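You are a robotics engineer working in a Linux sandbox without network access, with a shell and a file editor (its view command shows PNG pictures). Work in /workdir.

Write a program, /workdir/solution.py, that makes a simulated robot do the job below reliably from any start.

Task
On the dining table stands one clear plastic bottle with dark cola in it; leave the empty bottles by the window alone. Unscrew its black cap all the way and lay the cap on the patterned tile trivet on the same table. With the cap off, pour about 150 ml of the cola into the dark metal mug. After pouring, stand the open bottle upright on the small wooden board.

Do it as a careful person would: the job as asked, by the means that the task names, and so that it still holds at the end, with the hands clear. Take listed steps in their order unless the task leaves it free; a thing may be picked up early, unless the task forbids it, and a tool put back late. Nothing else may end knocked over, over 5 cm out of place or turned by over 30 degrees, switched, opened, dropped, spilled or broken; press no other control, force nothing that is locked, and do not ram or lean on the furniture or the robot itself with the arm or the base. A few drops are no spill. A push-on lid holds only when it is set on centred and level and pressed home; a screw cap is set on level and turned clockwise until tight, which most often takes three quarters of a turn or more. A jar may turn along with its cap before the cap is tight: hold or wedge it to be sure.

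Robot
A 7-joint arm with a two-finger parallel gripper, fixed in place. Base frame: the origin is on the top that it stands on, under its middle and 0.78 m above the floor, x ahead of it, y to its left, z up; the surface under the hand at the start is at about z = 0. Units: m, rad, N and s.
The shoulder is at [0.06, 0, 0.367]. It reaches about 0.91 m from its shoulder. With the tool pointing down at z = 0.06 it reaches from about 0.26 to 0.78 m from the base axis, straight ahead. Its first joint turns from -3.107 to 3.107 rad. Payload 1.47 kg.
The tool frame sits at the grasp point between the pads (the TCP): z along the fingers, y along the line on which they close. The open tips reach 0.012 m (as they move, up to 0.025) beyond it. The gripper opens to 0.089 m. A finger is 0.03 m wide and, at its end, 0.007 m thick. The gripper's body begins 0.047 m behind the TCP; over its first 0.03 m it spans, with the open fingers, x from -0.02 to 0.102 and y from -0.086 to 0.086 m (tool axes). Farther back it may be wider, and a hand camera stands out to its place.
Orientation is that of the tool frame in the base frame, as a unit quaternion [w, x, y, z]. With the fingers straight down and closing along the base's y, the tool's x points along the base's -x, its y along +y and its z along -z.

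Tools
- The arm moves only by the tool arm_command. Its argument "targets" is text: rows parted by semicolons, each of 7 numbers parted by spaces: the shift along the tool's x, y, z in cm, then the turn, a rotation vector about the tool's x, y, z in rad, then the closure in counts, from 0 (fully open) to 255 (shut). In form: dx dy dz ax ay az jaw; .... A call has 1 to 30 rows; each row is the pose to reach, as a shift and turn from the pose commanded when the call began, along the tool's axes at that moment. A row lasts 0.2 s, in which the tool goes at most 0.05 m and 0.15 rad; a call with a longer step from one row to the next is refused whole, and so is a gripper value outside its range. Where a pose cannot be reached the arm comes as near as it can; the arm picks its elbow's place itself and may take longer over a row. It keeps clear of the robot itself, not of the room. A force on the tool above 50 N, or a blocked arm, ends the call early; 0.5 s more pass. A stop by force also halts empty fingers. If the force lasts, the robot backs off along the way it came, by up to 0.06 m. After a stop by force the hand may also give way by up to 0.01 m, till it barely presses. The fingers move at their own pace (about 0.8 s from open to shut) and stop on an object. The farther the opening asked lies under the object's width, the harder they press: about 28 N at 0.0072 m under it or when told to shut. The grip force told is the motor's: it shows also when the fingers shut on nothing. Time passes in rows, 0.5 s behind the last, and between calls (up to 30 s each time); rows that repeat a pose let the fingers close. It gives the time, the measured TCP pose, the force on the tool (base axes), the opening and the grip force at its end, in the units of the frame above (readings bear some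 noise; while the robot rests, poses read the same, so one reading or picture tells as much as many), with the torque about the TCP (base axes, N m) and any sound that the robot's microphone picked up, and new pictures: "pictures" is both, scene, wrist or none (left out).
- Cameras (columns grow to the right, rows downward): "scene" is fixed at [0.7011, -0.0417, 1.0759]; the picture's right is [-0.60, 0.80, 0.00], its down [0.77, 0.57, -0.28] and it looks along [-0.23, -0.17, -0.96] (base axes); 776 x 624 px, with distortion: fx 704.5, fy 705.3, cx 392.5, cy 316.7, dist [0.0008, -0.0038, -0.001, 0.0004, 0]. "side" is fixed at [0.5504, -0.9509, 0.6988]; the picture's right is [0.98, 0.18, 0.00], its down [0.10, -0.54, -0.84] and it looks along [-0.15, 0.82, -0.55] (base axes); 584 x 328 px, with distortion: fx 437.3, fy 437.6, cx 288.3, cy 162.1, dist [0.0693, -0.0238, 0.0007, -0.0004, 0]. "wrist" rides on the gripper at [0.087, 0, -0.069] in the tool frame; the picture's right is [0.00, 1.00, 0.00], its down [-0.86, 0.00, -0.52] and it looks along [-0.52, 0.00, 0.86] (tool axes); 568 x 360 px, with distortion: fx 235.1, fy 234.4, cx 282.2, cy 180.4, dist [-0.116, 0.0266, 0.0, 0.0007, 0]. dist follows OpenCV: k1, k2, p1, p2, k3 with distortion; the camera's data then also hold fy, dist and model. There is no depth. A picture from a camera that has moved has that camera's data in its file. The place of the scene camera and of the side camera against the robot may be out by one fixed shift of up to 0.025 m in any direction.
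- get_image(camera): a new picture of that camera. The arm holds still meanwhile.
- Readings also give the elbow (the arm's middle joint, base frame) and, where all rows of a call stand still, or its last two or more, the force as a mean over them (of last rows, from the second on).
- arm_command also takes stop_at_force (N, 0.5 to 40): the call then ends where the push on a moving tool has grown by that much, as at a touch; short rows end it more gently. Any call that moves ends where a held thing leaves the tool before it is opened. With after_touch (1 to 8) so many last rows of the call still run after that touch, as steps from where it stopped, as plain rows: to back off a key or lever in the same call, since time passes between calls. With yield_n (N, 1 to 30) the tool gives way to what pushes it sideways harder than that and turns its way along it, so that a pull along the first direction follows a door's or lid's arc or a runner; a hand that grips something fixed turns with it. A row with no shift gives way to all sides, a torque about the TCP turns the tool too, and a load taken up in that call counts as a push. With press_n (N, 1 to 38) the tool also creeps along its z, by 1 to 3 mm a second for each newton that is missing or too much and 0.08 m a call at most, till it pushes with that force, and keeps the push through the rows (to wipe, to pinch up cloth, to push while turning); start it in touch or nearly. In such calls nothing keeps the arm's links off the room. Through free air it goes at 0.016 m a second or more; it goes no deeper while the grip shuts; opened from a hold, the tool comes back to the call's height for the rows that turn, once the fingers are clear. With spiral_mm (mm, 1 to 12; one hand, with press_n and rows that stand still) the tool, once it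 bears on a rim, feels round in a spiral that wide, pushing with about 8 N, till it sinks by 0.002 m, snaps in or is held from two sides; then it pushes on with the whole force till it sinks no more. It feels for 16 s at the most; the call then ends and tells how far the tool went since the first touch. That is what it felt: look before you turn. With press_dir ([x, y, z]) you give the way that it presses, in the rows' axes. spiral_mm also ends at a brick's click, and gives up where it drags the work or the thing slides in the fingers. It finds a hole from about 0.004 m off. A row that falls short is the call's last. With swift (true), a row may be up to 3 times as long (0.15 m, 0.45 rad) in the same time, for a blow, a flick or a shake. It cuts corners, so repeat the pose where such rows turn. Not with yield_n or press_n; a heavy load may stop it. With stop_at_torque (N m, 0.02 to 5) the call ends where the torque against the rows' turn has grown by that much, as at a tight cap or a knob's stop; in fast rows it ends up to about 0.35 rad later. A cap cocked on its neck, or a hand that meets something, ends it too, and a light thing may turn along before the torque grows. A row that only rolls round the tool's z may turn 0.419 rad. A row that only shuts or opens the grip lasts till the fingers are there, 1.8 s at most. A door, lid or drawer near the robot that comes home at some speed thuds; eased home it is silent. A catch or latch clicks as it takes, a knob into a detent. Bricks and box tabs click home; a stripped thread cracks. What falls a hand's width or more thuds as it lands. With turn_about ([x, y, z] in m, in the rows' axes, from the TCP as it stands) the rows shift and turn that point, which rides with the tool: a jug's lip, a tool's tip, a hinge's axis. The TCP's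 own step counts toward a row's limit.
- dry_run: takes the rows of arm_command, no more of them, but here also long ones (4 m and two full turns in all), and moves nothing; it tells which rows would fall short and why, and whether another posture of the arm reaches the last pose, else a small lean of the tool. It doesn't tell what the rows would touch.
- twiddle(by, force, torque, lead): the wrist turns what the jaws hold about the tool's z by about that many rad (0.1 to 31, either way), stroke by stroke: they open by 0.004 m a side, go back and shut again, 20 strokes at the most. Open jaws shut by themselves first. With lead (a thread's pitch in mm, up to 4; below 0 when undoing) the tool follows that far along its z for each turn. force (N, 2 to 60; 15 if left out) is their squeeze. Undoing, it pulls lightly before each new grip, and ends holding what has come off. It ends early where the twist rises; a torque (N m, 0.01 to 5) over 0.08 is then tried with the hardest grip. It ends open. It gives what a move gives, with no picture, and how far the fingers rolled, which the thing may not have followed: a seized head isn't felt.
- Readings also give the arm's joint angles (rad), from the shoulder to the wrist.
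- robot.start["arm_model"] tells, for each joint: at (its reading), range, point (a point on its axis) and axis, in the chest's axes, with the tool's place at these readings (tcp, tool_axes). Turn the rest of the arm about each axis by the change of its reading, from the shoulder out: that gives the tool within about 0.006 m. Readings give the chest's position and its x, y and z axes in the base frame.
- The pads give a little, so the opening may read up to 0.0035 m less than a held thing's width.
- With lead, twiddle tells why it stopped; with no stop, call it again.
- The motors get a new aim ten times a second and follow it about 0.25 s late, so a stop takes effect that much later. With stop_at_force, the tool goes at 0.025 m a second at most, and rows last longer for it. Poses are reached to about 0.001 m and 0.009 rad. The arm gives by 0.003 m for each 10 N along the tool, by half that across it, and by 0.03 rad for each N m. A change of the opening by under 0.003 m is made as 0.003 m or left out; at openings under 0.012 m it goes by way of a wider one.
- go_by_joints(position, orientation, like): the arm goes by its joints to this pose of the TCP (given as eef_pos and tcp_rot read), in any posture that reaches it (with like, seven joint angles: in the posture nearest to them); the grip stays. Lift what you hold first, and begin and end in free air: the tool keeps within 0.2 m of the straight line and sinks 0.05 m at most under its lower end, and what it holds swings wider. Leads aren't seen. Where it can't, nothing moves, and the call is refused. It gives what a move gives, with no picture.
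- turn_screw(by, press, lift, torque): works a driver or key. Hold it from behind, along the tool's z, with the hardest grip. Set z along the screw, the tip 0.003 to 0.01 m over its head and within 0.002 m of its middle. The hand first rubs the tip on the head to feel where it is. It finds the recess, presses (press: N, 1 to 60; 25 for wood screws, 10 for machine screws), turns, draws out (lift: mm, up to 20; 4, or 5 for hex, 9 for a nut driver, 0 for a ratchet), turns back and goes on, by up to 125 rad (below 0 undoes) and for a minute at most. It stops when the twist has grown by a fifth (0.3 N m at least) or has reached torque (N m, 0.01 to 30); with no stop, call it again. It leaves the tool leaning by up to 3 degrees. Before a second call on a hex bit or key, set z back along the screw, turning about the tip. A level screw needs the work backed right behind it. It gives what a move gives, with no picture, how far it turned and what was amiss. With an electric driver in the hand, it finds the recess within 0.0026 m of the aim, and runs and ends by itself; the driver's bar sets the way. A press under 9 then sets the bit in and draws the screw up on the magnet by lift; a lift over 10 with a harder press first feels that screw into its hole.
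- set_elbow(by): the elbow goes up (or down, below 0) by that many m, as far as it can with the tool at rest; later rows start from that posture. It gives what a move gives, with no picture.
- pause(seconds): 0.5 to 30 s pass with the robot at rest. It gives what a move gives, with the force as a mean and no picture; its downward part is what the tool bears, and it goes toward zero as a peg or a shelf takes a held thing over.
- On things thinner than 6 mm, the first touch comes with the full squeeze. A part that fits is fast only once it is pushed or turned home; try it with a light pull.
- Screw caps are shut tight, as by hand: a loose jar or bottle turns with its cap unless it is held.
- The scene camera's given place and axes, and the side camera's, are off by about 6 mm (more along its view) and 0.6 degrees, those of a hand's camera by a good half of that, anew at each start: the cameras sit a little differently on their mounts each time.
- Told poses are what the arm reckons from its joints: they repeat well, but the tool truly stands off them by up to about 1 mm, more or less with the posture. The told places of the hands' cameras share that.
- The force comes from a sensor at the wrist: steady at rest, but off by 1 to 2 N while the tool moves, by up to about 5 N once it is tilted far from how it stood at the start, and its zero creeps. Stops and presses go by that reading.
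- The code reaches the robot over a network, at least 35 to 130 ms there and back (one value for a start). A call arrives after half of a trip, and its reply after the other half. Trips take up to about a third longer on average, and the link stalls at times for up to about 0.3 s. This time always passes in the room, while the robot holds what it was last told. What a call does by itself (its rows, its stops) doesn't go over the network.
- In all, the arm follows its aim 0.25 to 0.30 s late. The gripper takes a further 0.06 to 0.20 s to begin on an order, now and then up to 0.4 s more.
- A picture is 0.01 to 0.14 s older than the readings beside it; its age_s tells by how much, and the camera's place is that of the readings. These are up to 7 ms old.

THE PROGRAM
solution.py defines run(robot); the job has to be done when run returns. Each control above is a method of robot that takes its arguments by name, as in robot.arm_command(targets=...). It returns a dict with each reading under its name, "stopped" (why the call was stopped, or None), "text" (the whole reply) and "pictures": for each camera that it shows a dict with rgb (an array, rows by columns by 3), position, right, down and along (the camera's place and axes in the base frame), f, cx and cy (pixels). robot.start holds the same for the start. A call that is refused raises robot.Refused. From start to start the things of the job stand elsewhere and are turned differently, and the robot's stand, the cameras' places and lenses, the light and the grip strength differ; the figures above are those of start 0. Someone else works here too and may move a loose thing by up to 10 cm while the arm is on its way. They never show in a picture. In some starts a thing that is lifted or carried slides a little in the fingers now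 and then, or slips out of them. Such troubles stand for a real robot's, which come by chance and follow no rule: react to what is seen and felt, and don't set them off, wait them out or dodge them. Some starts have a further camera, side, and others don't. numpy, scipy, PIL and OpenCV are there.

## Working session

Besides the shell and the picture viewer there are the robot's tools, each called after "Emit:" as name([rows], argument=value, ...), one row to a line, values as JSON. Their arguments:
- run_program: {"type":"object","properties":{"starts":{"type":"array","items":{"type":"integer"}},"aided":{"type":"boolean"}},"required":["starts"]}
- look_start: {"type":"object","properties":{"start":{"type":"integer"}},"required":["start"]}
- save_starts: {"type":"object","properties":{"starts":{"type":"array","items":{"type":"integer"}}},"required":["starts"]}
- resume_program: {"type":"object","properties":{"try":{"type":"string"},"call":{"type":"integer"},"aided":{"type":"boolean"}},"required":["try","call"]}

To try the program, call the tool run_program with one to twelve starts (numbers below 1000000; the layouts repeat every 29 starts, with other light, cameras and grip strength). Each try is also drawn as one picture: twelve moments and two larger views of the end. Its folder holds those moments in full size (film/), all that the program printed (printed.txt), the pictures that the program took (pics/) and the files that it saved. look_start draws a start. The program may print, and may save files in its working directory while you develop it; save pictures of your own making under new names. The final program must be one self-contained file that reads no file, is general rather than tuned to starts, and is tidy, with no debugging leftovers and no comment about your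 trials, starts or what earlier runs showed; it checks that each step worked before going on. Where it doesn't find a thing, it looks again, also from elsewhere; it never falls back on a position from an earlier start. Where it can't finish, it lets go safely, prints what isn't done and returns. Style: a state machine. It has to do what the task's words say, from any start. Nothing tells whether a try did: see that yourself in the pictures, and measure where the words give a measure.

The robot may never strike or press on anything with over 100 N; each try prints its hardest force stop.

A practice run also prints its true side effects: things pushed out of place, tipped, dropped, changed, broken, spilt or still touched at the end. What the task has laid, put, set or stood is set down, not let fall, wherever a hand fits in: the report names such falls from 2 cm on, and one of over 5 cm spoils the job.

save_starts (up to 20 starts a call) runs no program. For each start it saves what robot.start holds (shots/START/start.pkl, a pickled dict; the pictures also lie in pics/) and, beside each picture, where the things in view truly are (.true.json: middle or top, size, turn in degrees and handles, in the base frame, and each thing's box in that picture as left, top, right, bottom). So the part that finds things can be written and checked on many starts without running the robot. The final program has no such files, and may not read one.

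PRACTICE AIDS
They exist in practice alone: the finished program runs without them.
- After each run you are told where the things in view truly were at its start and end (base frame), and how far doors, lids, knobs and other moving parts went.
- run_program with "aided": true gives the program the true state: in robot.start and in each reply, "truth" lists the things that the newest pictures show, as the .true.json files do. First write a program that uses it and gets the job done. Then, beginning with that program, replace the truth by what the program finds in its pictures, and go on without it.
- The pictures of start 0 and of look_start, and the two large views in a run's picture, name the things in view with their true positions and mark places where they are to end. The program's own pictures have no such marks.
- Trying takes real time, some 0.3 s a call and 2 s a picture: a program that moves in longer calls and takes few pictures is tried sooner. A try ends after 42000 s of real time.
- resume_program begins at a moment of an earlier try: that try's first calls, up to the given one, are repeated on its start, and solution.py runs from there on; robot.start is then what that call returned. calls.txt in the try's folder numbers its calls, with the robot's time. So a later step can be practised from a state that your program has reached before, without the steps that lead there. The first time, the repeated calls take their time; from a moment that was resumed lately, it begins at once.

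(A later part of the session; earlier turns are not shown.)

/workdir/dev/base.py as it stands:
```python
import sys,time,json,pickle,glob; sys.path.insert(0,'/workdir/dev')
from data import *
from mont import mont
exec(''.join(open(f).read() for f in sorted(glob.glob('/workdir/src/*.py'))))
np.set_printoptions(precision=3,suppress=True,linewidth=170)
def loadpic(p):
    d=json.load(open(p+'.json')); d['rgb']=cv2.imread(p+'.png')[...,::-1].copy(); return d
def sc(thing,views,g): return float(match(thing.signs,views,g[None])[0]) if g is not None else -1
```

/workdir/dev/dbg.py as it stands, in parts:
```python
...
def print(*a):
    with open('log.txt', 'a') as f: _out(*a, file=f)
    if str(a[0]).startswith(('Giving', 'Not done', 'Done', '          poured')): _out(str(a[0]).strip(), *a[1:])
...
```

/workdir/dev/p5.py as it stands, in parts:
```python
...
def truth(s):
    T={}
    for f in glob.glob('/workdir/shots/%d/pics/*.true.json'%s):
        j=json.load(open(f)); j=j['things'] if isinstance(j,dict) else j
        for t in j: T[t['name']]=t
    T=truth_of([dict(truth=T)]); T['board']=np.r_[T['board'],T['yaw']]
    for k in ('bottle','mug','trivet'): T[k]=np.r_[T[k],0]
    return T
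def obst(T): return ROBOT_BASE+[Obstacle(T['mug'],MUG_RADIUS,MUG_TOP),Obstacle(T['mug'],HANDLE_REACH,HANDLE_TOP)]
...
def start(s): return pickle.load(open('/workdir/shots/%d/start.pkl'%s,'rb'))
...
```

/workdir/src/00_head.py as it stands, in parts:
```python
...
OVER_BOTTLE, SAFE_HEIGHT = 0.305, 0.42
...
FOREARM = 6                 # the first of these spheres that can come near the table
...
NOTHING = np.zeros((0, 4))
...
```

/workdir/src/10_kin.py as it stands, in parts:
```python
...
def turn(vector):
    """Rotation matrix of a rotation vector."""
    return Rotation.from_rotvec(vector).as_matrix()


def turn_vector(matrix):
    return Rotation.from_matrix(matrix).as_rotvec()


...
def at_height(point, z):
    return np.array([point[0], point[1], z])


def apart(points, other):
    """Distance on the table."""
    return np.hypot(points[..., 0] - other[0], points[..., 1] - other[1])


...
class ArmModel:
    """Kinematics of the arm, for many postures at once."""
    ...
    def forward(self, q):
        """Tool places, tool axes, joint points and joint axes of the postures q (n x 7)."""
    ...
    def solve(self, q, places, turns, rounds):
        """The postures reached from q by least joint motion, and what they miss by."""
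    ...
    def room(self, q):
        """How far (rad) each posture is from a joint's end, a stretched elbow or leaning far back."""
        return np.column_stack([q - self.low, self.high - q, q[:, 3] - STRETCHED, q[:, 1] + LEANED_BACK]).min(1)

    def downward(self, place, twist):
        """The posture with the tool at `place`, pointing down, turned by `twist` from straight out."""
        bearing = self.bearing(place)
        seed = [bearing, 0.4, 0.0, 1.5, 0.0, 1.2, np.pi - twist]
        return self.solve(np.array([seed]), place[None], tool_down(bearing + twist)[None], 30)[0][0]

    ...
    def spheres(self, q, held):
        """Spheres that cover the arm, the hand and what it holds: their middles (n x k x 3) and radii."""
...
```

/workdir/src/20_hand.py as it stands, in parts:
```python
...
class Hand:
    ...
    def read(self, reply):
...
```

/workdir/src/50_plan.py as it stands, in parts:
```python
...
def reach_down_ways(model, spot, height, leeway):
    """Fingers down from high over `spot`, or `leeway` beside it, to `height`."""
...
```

```bash
cd /workdir; cat > dev/p8.py <<'EOF'
exec(open('dev/p5.py').read().split("if __name__")[0])
for s in (3,1):
    M=ArmModel(start(s)); T=truth(s); q=M.downward(at_height(T['bottle'],OVER_BOTTLE),np.pi+1.0)[None]; print(s,q)
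    for W in reach_down_ways(M,T['trivet'],0.04,0.03)[1:4:2]:
        qq=q
        for p,R in W.poses:
            tcp,tool=M.forward(qq)[:2]; sw=turn_vector(tool[0].T@R)
            for sh in (.25,.5,.75,1):
                qq,miss=M.solve(qq,tcp+sh*(p-tcp),tool@turn(sh*sw),4); c,r=M.spheres(qq,NOTHING); c=c[0,FOREARM:]; r=r[FOREARM:]; g=[]
                for place,radius,height,hs in obst(T):
                    o=np.maximum(np.abs(c[:,:2]-place[:2])-hs,0); d=np.hypot(np.maximum(apart(o,(0,0))-radius,0),np.maximum(c[:,2]-height,0))-r; g.append('%.3f@%d'%(d.min(),d.argmin()))
                print('  ',qq[0].round(2),miss.round(4),M.room(qq).round(2),g)
EOF
python3 dev/p8.py
```

```text
3 [[ 0.266  0.537 -0.     1.371  0.     1.234 -1.   ]]
   [ 0.37  0.21 -0.09  1.85  0.02  1.09 -0.3 ] [0.] [1.11] ['0.195@0', '0.421@10', '0.189@10', '0.191@10']
   [ 0.43 -0.09 -0.11  2.2  -0.01  1.02  0.45] [0.001] [0.81] ['0.131@0', '0.362@9', '0.172@10', '0.177@10']
   [ 0.39 -0.4  -0.03  2.5  -0.01  1.04  1.19] [0.001] [0.5] ['0.081@0', '0.267@9', '0.178@10', '0.182@10']
   [ 0.29 -0.78  0.12  2.74  0.09  1.18  1.87] [0.001] [0.12] ['0.051@1', '0.210@9', '0.215@10', '0.212@10']
   [ 0.3  -0.68  0.14  2.89  0.11  0.94  1.87] [0.] [0.22] ['0.004@1', '0.150@9', '0.175@10', '0.164@10']
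   [ 0.3  -0.47  0.17  2.98  0.13  0.63  1.87] [0.] [0.17] ['-0.026@1', '0.098@9', '0.150@10', '0.129@10']
   [ 0.27 -0.13  0.2   3.01  0.1   0.26  1.89] [0.] [0.15] ['-0.032@0', '0.065@9', '0.137@8', '0.114@8']
   [ 0.43  0.28 -0.    2.95 -0.01 -0.09  1.97] [0.001] [0.21] ['0.000@0', '0.058@7', '0.135@13', '0.107@13']
   [ 0.32  0.21 -0.04  1.85  0.01  1.09 -0.68] [0.] [1.11] ['0.196@0', '0.408@10', '0.189@10', '0.191@10']
   [ 0.36 -0.09 -0.05  2.2  -0.    1.02 -0.34] [0.] [0.81] ['0.131@0', '0.340@10', '0.169@10', '0.175@10']
   [ 0.36 -0.4  -0.01  2.5  -0.    1.04  0.01] [0.] [0.5] ['0.081@0', '0.282@10', '0.173@10', '0.179@10']
   [ 0.35 -0.78  0.07  2.74  0.06  1.18  0.33] [0.] [0.12] ['0.051@1', '0.234@10', '0.201@10', '0.200@10']
   [ 0.35 -0.68  0.09  2.89  0.07  0.93  0.33] [0.] [0.22] ['0.004@1', '0.182@10', '0.157@10', '0.148@10']
   [ 0.35 -0.47  0.1   2.99  0.08  0.62  0.33] [0.] [0.17] ['-0.026@1', '0.139@10', '0.130@10', '0.110@10']
   [ 0.33 -0.13  0.12  3.01  0.06  0.26  0.35] [0.] [0.15] ['-0.033@0', '0.113@13', '0.121@8', '0.098@8']
   [ 0.43  0.28 -0.01  2.95 -0.02 -0.09  0.4 ] [0.] [0.21] ['0.001@0', '0.080@13', '0.120@8', '0.092@8']
1 [[ 0.198  0.649 -0.     1.193 -0.     1.3   -1.   ]]
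   [ 0.3   0.29 -0.11  1.73  0.04  1.12 -0.29] [0.] [1.19] ['0.214@0', '0.456@10', '0.186@10', '0.188@10']
   [ 0.38 -0.01 -0.17  2.12 -0.    1.03  0.47] [0.001] [0.89] ['0.147@0', '0.386@9', '0.185@10', '0.187@10']
   [ 0.35 -0.32 -0.11  2.43 -0.04  1.03  1.24] [0.001] [0.58] ['0.091@0', '0.288@9', '0.213@10', '0.210@10']
   [ 0.24 -0.68  0.02  2.69  0.02  1.13  1.94] [0.001] [0.22] ['0.059@1', '0.225@9', '0.274@10', '0.264@10']
   [ 0.24 -0.58  0.02  2.83  0.02  0.89  1.94] [0.] [0.32] ['0.016@1', '0.171@9', '0.242@10', '0.226@10']
   [ 0.24 -0.37  0.03  2.92  0.02  0.6   1.94] [0.] [0.24] ['-0.005@1', '0.125@9', '0.224@10', '0.201@10']
   [ 0.23 -0.07  0.03  2.94  0.01  0.27  1.95] [0.] [0.22] ['-0.018@0', '0.100@9', '0.212@8', '0.187@8']
   [ 0.26  0.29 -0.    2.89 -0.02 -0.04  1.97] [0.] [0.27] ['0.015@0', '0.094@7', '0.209@13', '0.181@13']
   [ 0.25  0.29 -0.05  1.73  0.02  1.12 -0.67] [0.] [1.19] ['0.214@0', '0.441@10', '0.190@10', '0.192@10']
   [ 0.29 -0.01 -0.08  2.12 -0.    1.03 -0.32] [0.] [0.89] ['0.147@0', '0.374@10', '0.190@10', '0.191@10']
   [ 0.29 -0.32 -0.06  2.43 -0.02  1.03  0.05] [0.] [0.58] ['0.091@0', '0.313@10', '0.213@10', '0.210@10']
   [ 0.25 -0.68  0.    2.69  0.    1.13  0.38] [0.] [0.22] ['0.059@1', '0.252@9', '0.255@10', '0.247@10']
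   [ 0.25 -0.58  0.    2.83  0.    0.89  0.38] [0.] [0.32] ['0.016@1', '0.204@9', '0.221@10', '0.206@10']
   [ 0.25 -0.37  0.01  2.92  0.    0.6   0.38] [0.] [0.24] ['-0.005@1', '0.166@9', '0.202@10', '0.179@10']
   [ 0.25 -0.07  0.01  2.94  0.    0.27  0.38] [0.] [0.22] ['-0.018@0', '0.140@13', '0.194@8', '0.169@8']
   [ 0.26  0.29 -0.    2.89 -0.   -0.04  0.39] [0.] [0.27] ['0.015@0', '0.114@13', '0.193@8', '0.165@8']
```

```bash
cd /workdir; ls; wc -l src/*; cat src/00_head.py src/10_kin.py src/20_hand.py
```

```text
dev
pics
runs
shots
solution.py
src
src_v1
start0
view
   57 src/00_head.py
  120 src/10_kin.py
  122 src/20_hand.py
   59 src/30_view.py
  139 src/40_things.py
  110 src/50_plan.py
   55 src/55_flow.py
  374 src/60_job.py
 1036 total
"""Unscrews a cola bottle, lays the cap on a trivet, pours 150 ml into a mug, stands the bottle on a board."""
import time
from collections import Counter, namedtuple

import cv2
import numpy as np
from scipy.spatial.transform import Rotation

# The things (m). Heights are above the table; the bottle stands on a thin mat.
BOTTLE_RADIUS, BOTTLE_HEIGHT, MAT_TOP = 0.04, 0.248, 0.005
CAP_RADIUS, CAP_HEIGHT, CAP_TOP = 0.019, 0.024, 0.257
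MUG_RADIUS, MUG_TOP, HANDLE_REACH, HANDLE_TOP = 0.04, 0.151, 0.068, 0.13
BOARD_HALF, BOARD_TOP = (0.1, 0.075), 0.012
TRIVET_RADIUS, TRIVET_TOP = 0.1, 0.016
COLA_RADIUS, EMPTY_WEIGHT = 0.039, 1.75
SHIFT_REACH = 0.14          # a thing that was moved is sought this far round its last place

# The arm.
OPEN, AJAR, SHUT = 0, 100, 255
TWIST = 0.4                 # turn of the downward tool from straight out; keeps the last joint off its end
STRETCHED, LEANED_BACK = 0.4, 0.9   # elbow and shoulder angles to stay away from
TOUCH = 5                   # N
LOOSE_TWIST = 0.2           # N m; a cap that turns with less is loose
OVER_BOTTLE, SAFE_HEIGHT = 0.305, 0.42
ARM_RADII = [0.1, 0.1, 0.09, 0.1, 0.1, 0.09, 0.07, 0.065, 0.065]
FOREARM = 6                 # the first of these spheres that can come near the table
HAND_SPHERES = np.array([   # x, y, z in the tool frame, radius
    [0, 0, -0.25, 0.055], [0, 0, -0.2, 0.048], [0, 0, -0.155, 0.048], [0, 0, -0.11, 0.048],
    [0, 0.045, -0.065, 0.042], [0, -0.045, -0.065, 0.042], [0, 0.055, -0.015, 0.028],
    [0, -0.055, -0.015, 0.028], [0.087, 0, -0.075, 0.025], [0.05, 0, -0.09, 0.02],
    [-0.04, 0, -0.09, 0.03]])
HELD_BODY = np.array([[0, 0, 0, 0.042], [0.047, 0, 0.012, 0.042], [0.093, 0, 0.022, 0.045]])
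HELD_NECK = np.array([[-0.045, 0, -0.006, 0.04], [-0.095, 0, -0.016, 0.025]])
NOTHING = np.zeros((0, 4))

# Holding the bottle and pouring.
GRASP_DIP, GRASP_HEIGHT, CARRY_HEIGHT = np.radians(12), 0.135, 0.34
STAND_OFF, LAST_LOOK = 0.18, 0.09   # distances from which the hand looks at the bottle
GRASP_SHORT = 0.004         # the TCP stays short of the bottle's axis, to keep the palm off it
LIP_HEIGHT = ([0, 20, 40, 55, 70, 80, 90], [0.453, 0.42, 0.35, 0.28, 0.212, 0.193, 0.183])   # by tilt in degrees
DRY_TILT, FULL_TILT, TILT_STEP = 55, 100, 3.5
DOSE, ENOUGH = 150, 128     # ml
ML_PER_NEWTON = 100
BRIM = ([5, 26, 94, 223, 533, 680, 781, 880], [102, 98, 94, 90, 82, 78, 74, 66])   # ml held, tilt at which they run
FLOW_GAIN, FLOW_POWER = 1.6, 2.0    # ml a second, by the degrees of tilt beyond the brim
LAST_HEAD = 2.0             # degrees beyond the brim at which the pour is to end
ROW_TIME, ARM_LAG, SETTLING, WEIGHING_AGE = 0.2, 0.27, 0.5, 0.45    # s

# Pictures.
FAINT_EDGE = 0.012          # slope of the log brightness, per pixel, that counts as half an edge
YAW_STEP = np.radians(10)


class Stuck(Exception):
    """The job cannot go on."""


# ------------------------------------------------------------------ geometry

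UP = np.array([0.0, 0.0, 1.0])


def turn(vector):
    """Rotation matrix of a rotation vector."""
    return Rotation.from_rotvec(vector).as_matrix()


def turn_vector(matrix):
    return Rotation.from_matrix(matrix).as_rotvec()


def heading(angle):
    return np.array([np.cos(angle), np.sin(angle), 0.0])


def at_height(point, z):
    return np.array([point[0], point[1], z])


def apart(points, other):
    """Distance on the table."""
    return np.hypot(points[..., 0] - other[0], points[..., 1] - other[1])


def tool_down(angle):
    """Fingers straight down, the hand camera looking out along `angle`."""
    return turn(UP * angle) @ np.diag([-1.0, 1.0, -1.0])


def tool_sideways(angle):
    """Fingers along `angle` and a little downward, the hand camera underneath."""
    return tool_down(angle) @ turn([0.0, GRASP_DIP - np.pi / 2, 0.0])


def points_down(axes):
    return axes[2, 2] < -0.9


def between(start, end, step, step_turn):
    """Evenly spaced poses from behind `start` up to `end`."""
    (p0, r0), (p1, r1) = start, end
    swing = turn_vector(r0.T @ r1)
    n = int(np.ceil(max(np.linalg.norm(p1 - p0) / step, np.linalg.norm(swing) / step_turn, 1)))
    return [(p0 + (p1 - p0) * k / n, r0 @ turn(swing * k / n)) for k in range(1, n + 1)]


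class ArmModel:
    """Kinematics of the arm, for many postures at once."""

    def __init__(self, start):
        model, chest = start["arm_model"], np.array(start["chest position"])
        self.zero = np.array(model["at"])
        self.low, self.high = np.array(model["range"]).T
        self.points = np.array(model["point"]) + chest
        self.axes = np.array(model["axis"])
        self.axes /= np.linalg.norm(self.axes, axis=1, keepdims=True)
        self.tcp = np.array(model["tcp"]) + chest
        self.tool = np.array(model["tool_axes"]).T
        self.shoulder = self.points[0]
        self.skew = [np.cross(np.eye(3), axis) for axis in self.axes]

    def bearing(self, point):
        return np.arctan2(point[1] - self.shoulder[1], point[0] - self.shoulder[0])

    def radius(self, point):
        return np.hypot(point[0] - self.shoulder[0], point[1] - self.shoulder[1])

    def forward(self, q):
        """Tool places, tool axes, joint points and joint axes of the postures q (n x 7)."""
        rot, shift = np.tile(np.eye(3), (len(q), 1, 1)), np.zeros((len(q), 3))
        points, axes = [], []
        for i, skew in enumerate(self.skew):
            points.append(rot @ self.points[i] + shift)
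            axes.append(rot @ self.axes[i])
            angle = (q[:, i] - self.zero[i])[:, None, None]
            rot = rot @ (np.eye(3) + np.sin(angle) * skew + (1 - np.cos(angle)) * (skew @ skew))
            shift = points[-1] - rot @ self.points[i]
        return rot @ self.tcp + shift, rot @ self.tool, np.stack(points, 1), np.stack(axes, 1)

    def solve(self, q, places, turns, rounds):
        """The postures reached from q by least joint motion, and what they miss by."""
        for _ in range(rounds):
            tcp, tool, points, axes = self.forward(q)
            miss = np.hstack([places - tcp, 0.3 * turn_vector(turns @ tool.transpose(0, 2, 1))])
            jac = np.concatenate([np.cross(axes, tcp[:, None] - points), 0.3 * axes], 2)
            gram = jac.transpose(0, 2, 1) @ jac + 1e-4 * np.eye(6)
            step = (jac @ np.linalg.solve(gram, miss[..., None]))[..., 0]
            step /= np.maximum(1, np.abs(step).max(1, keepdims=True) / 0.3)
            q = np.clip(q + step, self.low, self.high)
        return q, np.linalg.norm(miss, axis=1)

    def room(self, q):
        """How far (rad) each posture is from a joint's end, a stretched elbow or leaning far back."""
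        return np.column_stack([q - self.low, self.high - q, q[:, 3] - STRETCHED, q[:, 1] + LEANED_BACK]).min(1)

    def downward(self, place, twist):
        """The posture with the tool at `place`, pointing down, turned by `twist` from straight out."""
        bearing = self.bearing(place)
        seed = [bearing, 0.4, 0.0, 1.5, 0.0, 1.2, np.pi - twist]
        return self.solve(np.array([seed]), place[None], tool_down(bearing + twist)[None], 30)[0][0]

    def sideways(self, place, axes, side):
        """The posture for a level tool that points to the left (side 1) or right (-1) of straight out."""
        seed = [self.bearing(place) - 0.1 * side, 0.1, 0.0, 2.0, 2.0 * side, 1.1, 0.7 * side]
        return self.solve(np.array([seed]), place[None], axes[None], 30)[0][0]

    def spheres(self, q, held):
        """Spheres that cover the arm, the hand and what it holds: their middles (n x k x 3) and radii."""
        tcp, tool, points, axes = self.forward(q)
        shoulder, elbow, wrist = points[:, 0], points[:, 3] - 0.06 * axes[:, 3], points[:, 4]
        links = [shoulder + share * (elbow - shoulder) for share in (0.0, 0.33, 0.66, 1.0)]
        links += [elbow + share * (wrist - elbow) for share in (0.2, 0.4, 0.6, 0.8, 1.0)]
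        riding = np.vstack([HAND_SPHERES, held])
        hand = tcp[:, None] + riding[:, :3] @ tool.transpose(0, 2, 1)
        return np.hstack([np.stack(links, 1), hand]), np.concatenate([ARM_RADII, riding[:, 3]])


# ------------------------------------------------------------------ the robot


class Hand:
    """The robot's controls, in absolute poses, with its latest readings."""

    def __init__(self, robot):
        self.robot = robot
        self.model = ArmModel(robot.start)
        self.jaw = OPEN
        self.zero = np.zeros(4)
        self.read(robot.start)

    def read(self, reply):
        w, x, y, z = reply["tcp_rot"]
        self.place = np.array(reply["eef_pos"])
        self.axes = Rotation.from_quat([x, y, z, w]).as_matrix()
        self.joints = np.array(reply["joint angles"])
        *force, self.twist = np.append(reply.get("mean force", reply["ft_force"]), reply["moment"][2]) - self.zero
        self.force = np.array(force)
        self.opening = reply["grip_width"]
        self.time = reply["time"]
        self.stopped = reply["stopped"]

    def follow(self, poses, **options):
        """Goes through the poses, one row each. Tells whether it got to the end."""
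        for first in range(0, len(poses), 30):
            rows = []
            for place, axes in poses[first:first + 30]:
                shift = 100 * self.axes.T @ (place - self.place)
                numbers = np.concatenate([shift, turn_vector(self.axes.T @ axes)])
                rows.append(" ".join(f"{n:.4f}" for n in numbers) + f" {self.jaw}")
            self.read(self.robot.arm_command(targets="; ".join(rows), pictures="none", **options))
            if self.stopped:
                return False
        return True

    def move(self, place=None, axes=None, step=0.03, rest=0, **options):
        """A straight move, `step` m a row at most, then `rest` rows still."""
        goal = (self.place if place is None else place, self.axes if axes is None else axes)
        return self.follow(between((self.place, self.axes), goal, step, 4 * step) + [goal] * rest, **options)

    def rise(self, height, step=0.03):
        return self.place[2] > height or self.move(at_height(self.place, height), step=step)

    def roll(self, angle, **options):
        """Turns the tool about its fingers; below 0 is the way that undoes a cap."""
        angles = np.linspace(0, angle, int(np.ceil(abs(angle) / 0.4)) + 1)[1:]
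        return self.follow([(self.place, self.axes @ turn(UP * each)) for each in angles], **options)

    def grip(self, jaw):
        self.jaw = jaw
        self.move()

    def holds(self, width):
        return self.jaw == SHUT and abs(self.opening - width) < 0.006

    def is_laden(self):
        """Whether the cap, or the bottle's weight, hangs in the fingers."""
        return self.jaw == SHUT and self.opening > 0.012 and (points_down(self.axes) or self.weigh() > 2.5)

    def tilt(self):
        """How far a bottle in the fingers leans, in degrees."""
        return np.degrees(np.arccos(np.clip(self.axes[2] @ tool_sideways(0)[2], -1, 1)))

    def upright(self):
        """The tool's present turn, with the fingers exactly down."""
        return tool_down(np.arctan2(-self.axes[1, 0], -self.axes[0, 0]))

    def swing(self, place, axes, like):
        """Goes to a pose by the joints, in the posture nearest to `like`."""
        x, y, z, w = Rotation.from_matrix(axes).as_quat().tolist()
        self.read(self.robot.go_by_joints(position=place.tolist(), orientation=[w, x, y, z], like=like.tolist()))
        if self.stopped:
            raise Stuck(f"the arm was stopped on its way ({self.stopped})")

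    def hover(self, place, twist=TWIST):
        self.swing(place, tool_down(self.model.bearing(place) + twist), self.model.downward(place, twist))

    def weigh(self, seconds=1.0):
        """The downward force on the tool at rest."""
        self.read(self.robot.pause(seconds=seconds))
        return -self.force[2]

    def tare(self):
        self.weigh()
        self.zero = self.zero + np.append(self.force, self.twist)
        self.force, self.twist = np.zeros(3), 0.0

    def touch_down(self, place, axes):
        """Sinks till it has met something twice at one height, gently near the pose where that is due."""
        if self.place[2] > place[2] + 0.01:
            self.move(place + 0.008 * UP, axes, step=0.005, stop_at_force=TOUCH)
        before = np.inf
        while not self.move(place - 0.02 * UP, axes, step=0.002, stop_at_force=TOUCH):
            if before - self.place[2] < 0.002:
                return True
            before = self.place[2]
        return False


class Eyes:
    """The two cameras that are used. `mount` corrects the hand camera's place, in the tool's axes."""

    def __init__(self, hand):
        self.hand = hand
        self.mount = np.zeros(3)

    def picture(self, camera):
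        return self.hand.robot.get_image(camera=camera)["pictures"][camera]

    def wrist(self):
        return View(self.picture("wrist"), self.hand.axes @ self.mount)

    def scene(self):
        view = View(self.picture("scene"))
        held = np.vstack([HELD_BODY, HELD_NECK]) if self.hand.jaw == SHUT else NOTHING
        middles, radii = self.hand.model.spheres(self.hand.joints[None], held)
        view.hide(middles[0], radii)
        return view
```

```bash
cd /workdir; cat src/30_view.py src/40_things.py
```

```text
# ------------------------------------------------------------------ pictures


class View:
    """One picture with its camera, whose told place is corrected by `shift`."""

    def __init__(self, picture, shift=0.0):
        self.origin = np.array(picture["position"], float) + shift
        self.axes = np.array([picture["right"], picture["down"], picture["along"]], float)
        self.focal = np.array([picture["f"], picture.get("fy", picture["f"])], np.float32)
        self.centre = np.array([picture["cx"], picture["cy"]], np.float32)
        self.lens = np.array(picture.get("dist", np.zeros(5)), float)
        rgb = np.log(cv2.GaussianBlur(np.asarray(picture["rgb"], np.float32), (0, 0), 0.9) + 10)
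        self.light = rgb.mean(2)
        self.warmth = rgb[..., 0] - rgb[..., 1]
        self.free = np.ones_like(self.light)
        down, right = np.gradient(rgb, axis=(0, 1))
        strength = (right ** 2 + down ** 2).mean(2) + FAINT_EDGE ** 2
        slant = np.dstack([(down ** 2 - right ** 2).mean(2), -2 * (right * down).mean(2)])
        self.edges = cv2.GaussianBlur(slant / strength[..., None], (0, 0), 0.8)

    def project(self, points):
        """Pixels of points (... x 3); points outside the lens's field get a pixel far outside."""
        local = ((points - self.origin) @ self.axes.T).astype(np.float32)
        depth = np.maximum(local[..., 2], 1e-3)
        x, y = local[..., 0] / depth, local[..., 1] / depth
        r2 = np.minimum(x * x + y * y, 4.0)
        k1, k2, p1, p2, k3 = self.lens.tolist()
        radial = 1 + r2 * (k1 + r2 * (k2 + r2 * k3))
        bent = np.stack([x * radial + 2 * p1 * x * y + p2 * (r2 + 2 * x * x),
                         y * radial + p1 * (r2 + 2 * y * y) + 2 * p2 * x * y], -1)
        return np.where(r2[..., None] < 4.0, bent * self.focal + self.centre, np.float32(-1e4))

    def sample(self, layer, points):
        """A layer's values at points (n x m x 3), and how free the sight of each is."""
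        pixels = self.project(points)
        return (cv2.remap(layer, pixels, None, cv2.INTER_LINEAR),
                cv2.remap(self.free, pixels, None, cv2.INTER_LINEAR))

    def trace(self, lines):
        """How well edges run along each piece of the lines (n x m x 3), and its free sight."""
        pixels = self.project(lines)
        middle = (pixels[:, 1:] + pixels[:, :-1]) / 2
        x, y = np.moveaxis(np.diff(pixels, axis=1), -1, 0)
        edge = cv2.remap(self.edges, middle, None, cv2.INTER_LINEAR)
        along = (edge[..., 0] * (x * x - y * y) + edge[..., 1] * 2 * x * y) / (x * x + y * y + 1e-6)
        return along, cv2.remap(self.free, middle, None, cv2.INTER_LINEAR)

    def contrast(self, layer, high, low, clear):
        """Whether the layer is higher at the points `high` than at `low`, and their free sight."""
        (first, free_first), (second, free_second) = self.sample(layer, high), self.sample(layer, low)
        return np.tanh((first - second) / clear), free_first * free_second

    def hide(self, middles, radii):
        """Marks what lies behind the spheres as out of sight."""
        depths = (middles - self.origin) @ self.axes[2]
        for pixel, radius, depth in zip(self.project(middles), radii, depths):
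            if depth > radius:
                cv2.circle(self.free, (int(pixel[0]), int(pixel[1])), int(self.focal[0] * radius / depth), 0, -1)


# ------------------------------------------------------------------ the things
# Each model gives, for many guesses (x, y, yaw) at once, the signs that a picture should show.


def around(guesses, radius, angles, z):
    """Points (n x m x 3) at `radius` and `angles` round each guess."""
    x = guesses[:, :1] + radius * np.cos(angles)
    y = guesses[:, 1:2] + radius * np.sin(angles)
    return np.stack(np.broadcast_arrays(x, y, z), -1)


def round_outline(view, guesses, rings, walls):
    """Edges of a round thing: arcs (radius, z, from, to; 0 faces the camera) and cone walls."""
    dx, dy = view.origin[0] - guesses[:, :1], view.origin[1] - guesses[:, 1:2]
    facing, distance = np.arctan2(dy, dx), np.hypot(dx, dy) + 1e-6
    signs = []
    for radius, z, first, last in rings:
        angles = np.radians(np.arange(first, last + 1, 15))
        signs.append(view.trace(around(guesses, radius, facing + angles, z)))
    for (r0, z0), (r1, z1), pieces in walls:
        apex = r0 + (r1 - r0) / (z1 - z0) * (view.origin[2] - z0)
        aside = np.arccos(np.clip(apex / distance, -1, 1))
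        radii, heights = np.linspace(r0, r1, pieces + 1), np.linspace(z0, z1, pieces + 1)
        signs += [view.trace(around(guesses, radii, facing + side * aside, heights)) for side in (-1, 1)]
    return signs


def dark_disc(view, guesses, inner, outer, z, clear):
    angles = np.radians(np.arange(0, 360, 15))
    return [view.contrast(view.light, around(guesses, outer, angles, z), around(guesses, inner, angles, z), clear)]


def bottle_signs(view, guesses):
    foot, shoulder, collar = (BOTTLE_RADIUS, MAT_TOP), (BOTTLE_RADIUS, 0.177), (CAP_RADIUS, CAP_TOP - CAP_HEIGHT)
    return round_outline(view, guesses, [(*foot, -75, 75), (*shoulder, 60, 300), (*collar, -90, 90)],
                         [(foot, shoulder, 12), (shoulder, collar, 4)])


def capped_signs(view, guesses):
    skirt, top = (CAP_RADIUS, CAP_TOP - CAP_HEIGHT), (CAP_RADIUS, CAP_TOP)
    return bottle_signs(view, guesses) + round_outline(view, guesses, [(*top, 0, 360)], [(skirt, top, 3)])


def cap_signs(view, guesses):
    return dark_disc(view, guesses, 0.012, 0.03, 0.026, 1.0)


def level_signs(view, guesses):
    """The cola's edge on the bottle's near wall; here a guess is (x, y, height)."""
    facing = np.arctan2(view.origin[1] - guesses[:, 1:2], view.origin[0] - guesses[:, :1])

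    def arc(above):
        return around(guesses, COLA_RADIUS, facing + np.radians(np.arange(-55, 56, 5)), guesses[:, 2:] + above)

    return [view.trace(arc(0))] + [view.contrast(view.light, arc(gap), arc(-gap), 0.4) for gap in (0.002, 0.008)]


def mug_signs(view, guesses):
    foot, rim = (MUG_RADIUS, 0.0), (MUG_RADIUS, MUG_TOP)
    return (dark_disc(view, guesses, 0.028, 0.047, MUG_TOP, 0.5)
            + round_outline(view, guesses, [(*rim, 0, 360), (*foot, -75, 75)], [(foot, rim, 8)]))


def trivet_signs(view, guesses):
    angles = guesses[:, 2:] + np.radians(np.arange(0, 360, 60))

    def ring(radius, turned):
        return around(guesses, radius, angles + np.radians(turned), TRIVET_TOP)

    pairs = [(ring(0.075, 0), ring(0.059, 0)), (ring(0.043, 0), ring(0.059, 0)),
             (ring(0.061, 16), ring(0.059, 0)), (ring(0.061, -16), ring(0.059, 0)),
             (ring(0.043, 0), ring(0.027, 30)), (ring(0.097, 0), ring(0.084, 0))]
    return [view.contrast(view.light, high, low, 0.3) for high, low in pairs]


def board_signs(view, guesses):
    steps = np.linspace(-0.85, 0.85, 7)
    rim = np.concatenate([1 + 1j * steps, -1 + 1j * steps, steps + 1j, steps - 1j])

    def frame(margin):
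        spots = rim.real * (BOARD_HALF[0] + margin) + 1j * rim.imag * (BOARD_HALF[1] + margin)
        return around(guesses, np.abs(spots), guesses[:, 2:] + np.angle(spots), BOARD_TOP)

    return [view.contrast(view.warmth, frame(-0.008), frame(0.008), 0.12)]


def match(signs, views, guesses):
    """The share of a thing's signs that the views bear out, for each guess."""
    total, seen = np.zeros(len(guesses)), np.zeros(len(guesses))
    for first in range(0, len(guesses), 4000):
        part = slice(first, first + 4000)
        for view in views:
            found, free = (np.hstack(each) for each in zip(*signs(view, guesses[part])))
            total[part] += (found * free).mean(1)
            seen[part] += free.mean(1)
    return total / np.maximum(seen, 0.7 * len(views))


def in_sight(thing, view, spot):
    return np.hstack([free for _, free in thing.signs(view, spot[None])]).mean() > 0.8


def grid(xs, ys, yaws):
    return np.stack(np.meshgrid(xs, ys, yaws), -1).reshape(-1, 3)


def find(thing, views, near, reach, taken=None):
    """The thing's (x, y, yaw) within `reach` of `near` and off the place `taken`, or None."""
    span = np.arange(-reach, reach, thing.step)
    yaws = np.arange(0, thing.period, YAW_STEP) if thing.period else [0.0]
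    guesses = grid(near[0] + span, near[1] + span, yaws)
    guesses = guesses[apart(guesses, near) <= reach]
    if taken is not None:
        guesses = guesses[apart(guesses, taken) > 2 * BOTTLE_RADIUS]
    for share in (0.5, 0.2, 0.05, 0.0):
        scores = match(thing.signs, views, guesses)
        best, nudges = guesses[scores.argmax()], share * np.arange(-3, 4)
        guesses = best + grid(thing.step * nudges, thing.step * nudges, YAW_STEP * nudges if thing.period else [0.0])
    return best if scores.max() >= thing.sure else None


def cola_seen(view, bottle, floor):
    """The ml of cola in the bottle that stands on the height `floor`, or None if its level is not clear."""
    levels = np.arange(0.04, 0.17, 0.0003)
    scores = match(level_signs, [view], grid(bottle[0], bottle[1], floor + levels))
    level = levels[scores.argmax()]
    clear = scores.max() > max(0.55, scores[np.abs(levels - level) > 0.005].max() + 0.1)
    return 1e6 * np.pi * COLA_RADIUS ** 2 * level if clear else None


Thing = namedtuple("Thing", "name signs sure step period")
CAPPED_BOTTLE = Thing("bottle", capped_signs, 0.33, 0.004, 0)
OPEN_BOTTLE = Thing("bottle", bottle_signs, 0.33, 0.004, 0)
CAP = Thing("cap", cap_signs, 0.6, 0.004, 0)
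MUG = Thing("mug", mug_signs, 0.4, 0.005, 0)
TRIVET = Thing("trivet", trivet_signs, 0.65, 0.007, np.pi / 3)
BOARD = Thing("board", board_signs, 0.5, 0.012, np.pi)
```

```bash
cd /workdir; cat src/50_plan.py src/55_flow.py
```

```text
# ------------------------------------------------------------------ ways for the hand

Way = namedtuple("Way", "cost poses choice", defaults=[None])
Obstacle = namedtuple("Obstacle", "place radius height half_sides", defaults=[0.0])
ROBOT_BASE = [Obstacle((0.06, 0.0), 0.09, 0.45), Obstacle((0.0, 0.025), 0.0, 0.1, (0.145, 0.18))]
APPROACHES = np.radians([-95, -80, -65, -50, -38, -27, -17, -8, 8, 17, 27, 38, 50, 65, 80, 95])


def holding(bottle, approach, floor):
    """The tool's pose when it holds the bottle that stands at `bottle` on the height `floor`."""
    return at_height(bottle, floor + GRASP_HEIGHT) - GRASP_SHORT * heading(approach), tool_sideways(approach)


def looking(hold, axes):
    """The place, level behind a hold, from which the hand camera sees the whole bottle."""
    return hold - LAST_LOOK * at_height(axes[:, 2], 0)


def grasp_ways(model, bottle, floor):
    """From high behind the bottle to holding it from the side and up again."""
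    ways = []
    for aside in APPROACHES:
        hold, axes = holding(bottle, model.bearing(bottle) + aside, floor)
        behind = hold - STAND_OFF * axes[:, 2]
        places = [at_height(behind, SAFE_HEIGHT), behind, looking(hold, axes), hold, at_height(hold, CARRY_HEIGHT)]
        ways.append(Way(0.2 * abs(abs(aside) - 0.7), [(place, axes) for place in places], aside))
    return ways


def pour_pose(mug, approach, side, tilt):
    """The tool's pose that holds the bottle's lip over the mug, tilted by `tilt` degrees."""
    toward = heading(approach + side * np.pi / 2)
    lean = turn(np.cross(UP, toward) * np.radians(tilt))
    lip = at_height(mug, np.interp(tilt, *LIP_HEIGHT)) - 0.006 * toward
    place, axes = holding(-0.012 * toward, approach, -BOTTLE_HEIGHT)
    return lip + lean @ place, lean @ axes


def pour_ways(model, mug):
    """To above the mug, tilting all the way and back."""
    ways = []
    for aside in APPROACHES:
        for side in (-1, 1):
            choice = (mug, model.bearing(mug) + aside, side)
            poses = [pour_pose(*choice, tilt) for tilt in (0, 25, 55, 78, FULL_TILT, 55, 25, 0)]
            ways.append(Way(0.2 * abs(abs(aside) - 0.7), poses, choice))
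    return ways


def stand_ways(model, board):
    """To above the board's middle or close by, down onto it, and away backward."""
    ways = []
    for along, across in [(0, 0), (0.025, 0), (-0.025, 0), (0, 0.015), (0, -0.015)]:
        spot = at_height(board, 0) + turn(UP * board[2]) @ [along, across, 0]
        for aside in APPROACHES:
            stand, axes = holding(spot, model.bearing(spot) + aside, BOARD_TOP)
            behind = looking(stand, axes)
            places = [at_height(stand, CARRY_HEIGHT), stand, behind, at_height(behind, SAFE_HEIGHT)]
            cost = 0.1 * abs(abs(aside) - 0.7) + 0.25 * bool(along or across)
            ways.append(Way(cost, [(place, axes) for place in places], spot))
    return ways


def reach_down_ways(model, spot, height, leeway):
    """Fingers down from high over `spot`, or `leeway` beside it, to `height`."""
    ways = []
    for offset in [np.zeros(3)] + [leeway * heading(angle) for angle in np.arange(6) * np.pi / 3 if leeway]:
        low = at_height(spot, height) + offset
        for twist in TWIST + np.arange(8) * np.pi / 4:
            axes = tool_down(model.bearing(low) + twist)
            cost = 0.05 * twist + 0.3 * offset.any()
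            ways.append(Way(cost, [(at_height(low, OVER_BOTTLE), axes), (low, axes)], twist))
    return ways


def rate_ways(model, q, ways, obstacles):
    """Follows each way from its posture in q. Gives the end postures and a merit for each way.

    The merit grows with the joints' room and with the distance from the obstacles, which are upright
    cylinders or boxes. A way that cannot be followed gets minus infinity.
    """
    room, gap = np.full(len(q), 0.5), np.full(len(q), 0.04)
    for poses in zip(*(way.poses for way in ways)):
        places, turns = (np.array(each) for each in zip(*poses))
        tcp, tool = model.forward(q)[:2]
        swing = turn_vector(tool.transpose(0, 2, 1) @ turns)
        for share in (0.25, 0.5, 0.75, 1.0):
            q, miss = model.solve(q, tcp + share * (places - tcp), tool @ turn(share * swing), 4)
            room = np.minimum(room, np.where(miss < 0.003, model.room(q), 0))
            middles, radii = model.spheres(q, NOTHING if points_down(turns[0]) else HELD_BODY)
            middles, radii = middles[:, FOREARM:], radii[FOREARM:]
            for place, radius, height, half_sides in obstacles:
                outside = np.maximum(np.abs(middles[..., :2] - place[:2]) - half_sides, 0)
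                beside, above = apart(outside, (0, 0)) - radius, middles[..., 2] - height
                gap = np.minimum(gap, (np.hypot(np.maximum(beside, 0), np.maximum(above, 0)) - radii).min(1))
    merit = np.sqrt(room.clip(0) / 0.5) + 2 * np.sqrt(gap.clip(0) / 0.04) - [way.cost for way in ways]
    return q, np.where((room > 0.05) & (gap > 0), merit, -np.inf)


def best_way(model, postures, ways, later, obstacles):
    """The index of the best way, with the legs that come `later` in mind, or None."""
    q, merit = rate_ways(model, postures, ways, obstacles)
    first = np.arange(len(ways))
    for leg in later:
        kept = np.argsort(-merit)[:16].repeat(len(leg))
        q, gain = rate_ways(model, q[kept], leg * (len(kept) // len(leg)), obstacles)
        first, merit = first[kept], merit[kept] + np.maximum(gain, -5)
    return first[merit.argmax()] if np.isfinite(merit.max()) else None


# ------------------------------------------------------------------ the flow


class Flow:
    """Reckons what runs out of the bottle, for many guesses of what it held, and fits that to weighings.

    The force sensor's error changes with every move, so only differences between weighings at rest
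    count. The law of the flow bridges the time in which the arm moves.
    """

    def __init__(self, cola, now):
        offsets = np.arange(-200, 200, 1.0)
        self.held = cola + offsets
        self.gone = np.zeros_like(offsets)
        self.misfit = (offsets / 35) ** 2
        self.time, self.tilt = now, 0.0
        self.weighed = None

    def rates(self, tilt):
        return FLOW_GAIN * np.maximum(tilt - np.interp(self.held - self.gone, *BRIM), 0) ** FLOW_POWER

    def advance(self, now, tilt):
        """Goes on to the time `now`, while the tilt changes evenly to `tilt`."""
        steps = int(abs(now - self.time) / 0.03) + 1
        for each in np.linspace(self.tilt, tilt, steps + 1)[1:]:
            self.gone = self.gone + self.rates(each) * max(now - self.time, 0) / steps
        self.time, self.tilt = now, tilt

    def tilted(self, tilt, rows, now):
        """Takes in a move of so many rows, whose reply came at `now`."""
        arrived = now - SETTLING + ARM_LAG
        self.advance(arrived - rows * ROW_TIME, self.tilt)
        self.advance(arrived, tilt)
        self.weighed = None

    def weigh(self, weight, now):
        self.advance(now - WEIGHING_AGE, self.tilt)
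        errors = ML_PER_NEWTON * weight + self.gone
        if self.weighed is not None:
            self.misfit += 4 * np.log1p(((errors - self.weighed) / 5) ** 2)
        self.weighed = errors

    def likely(self, values):
        return np.average(values, weights=np.exp((self.misfit.min() - self.misfit) / 2))

    def tilt_for(self, wanted):
        """The tilt at which the flow has become gentle when `wanted` ml are gone."""
        return min(np.interp(self.likely(self.held) - wanted, *BRIM) + LAST_HEAD, FULL_TILT)

    def seconds_left(self, wanted):
        """How long after the last weighing's reply the bottle has to be told to tilt back."""
        rate = 0.85 * self.likely(self.rates(self.tilt))
        return (wanted - self.likely(self.gone)) / max(rate, 0.5) - WEIGHING_AGE - ARM_LAG - ROW_TIME / 2
```

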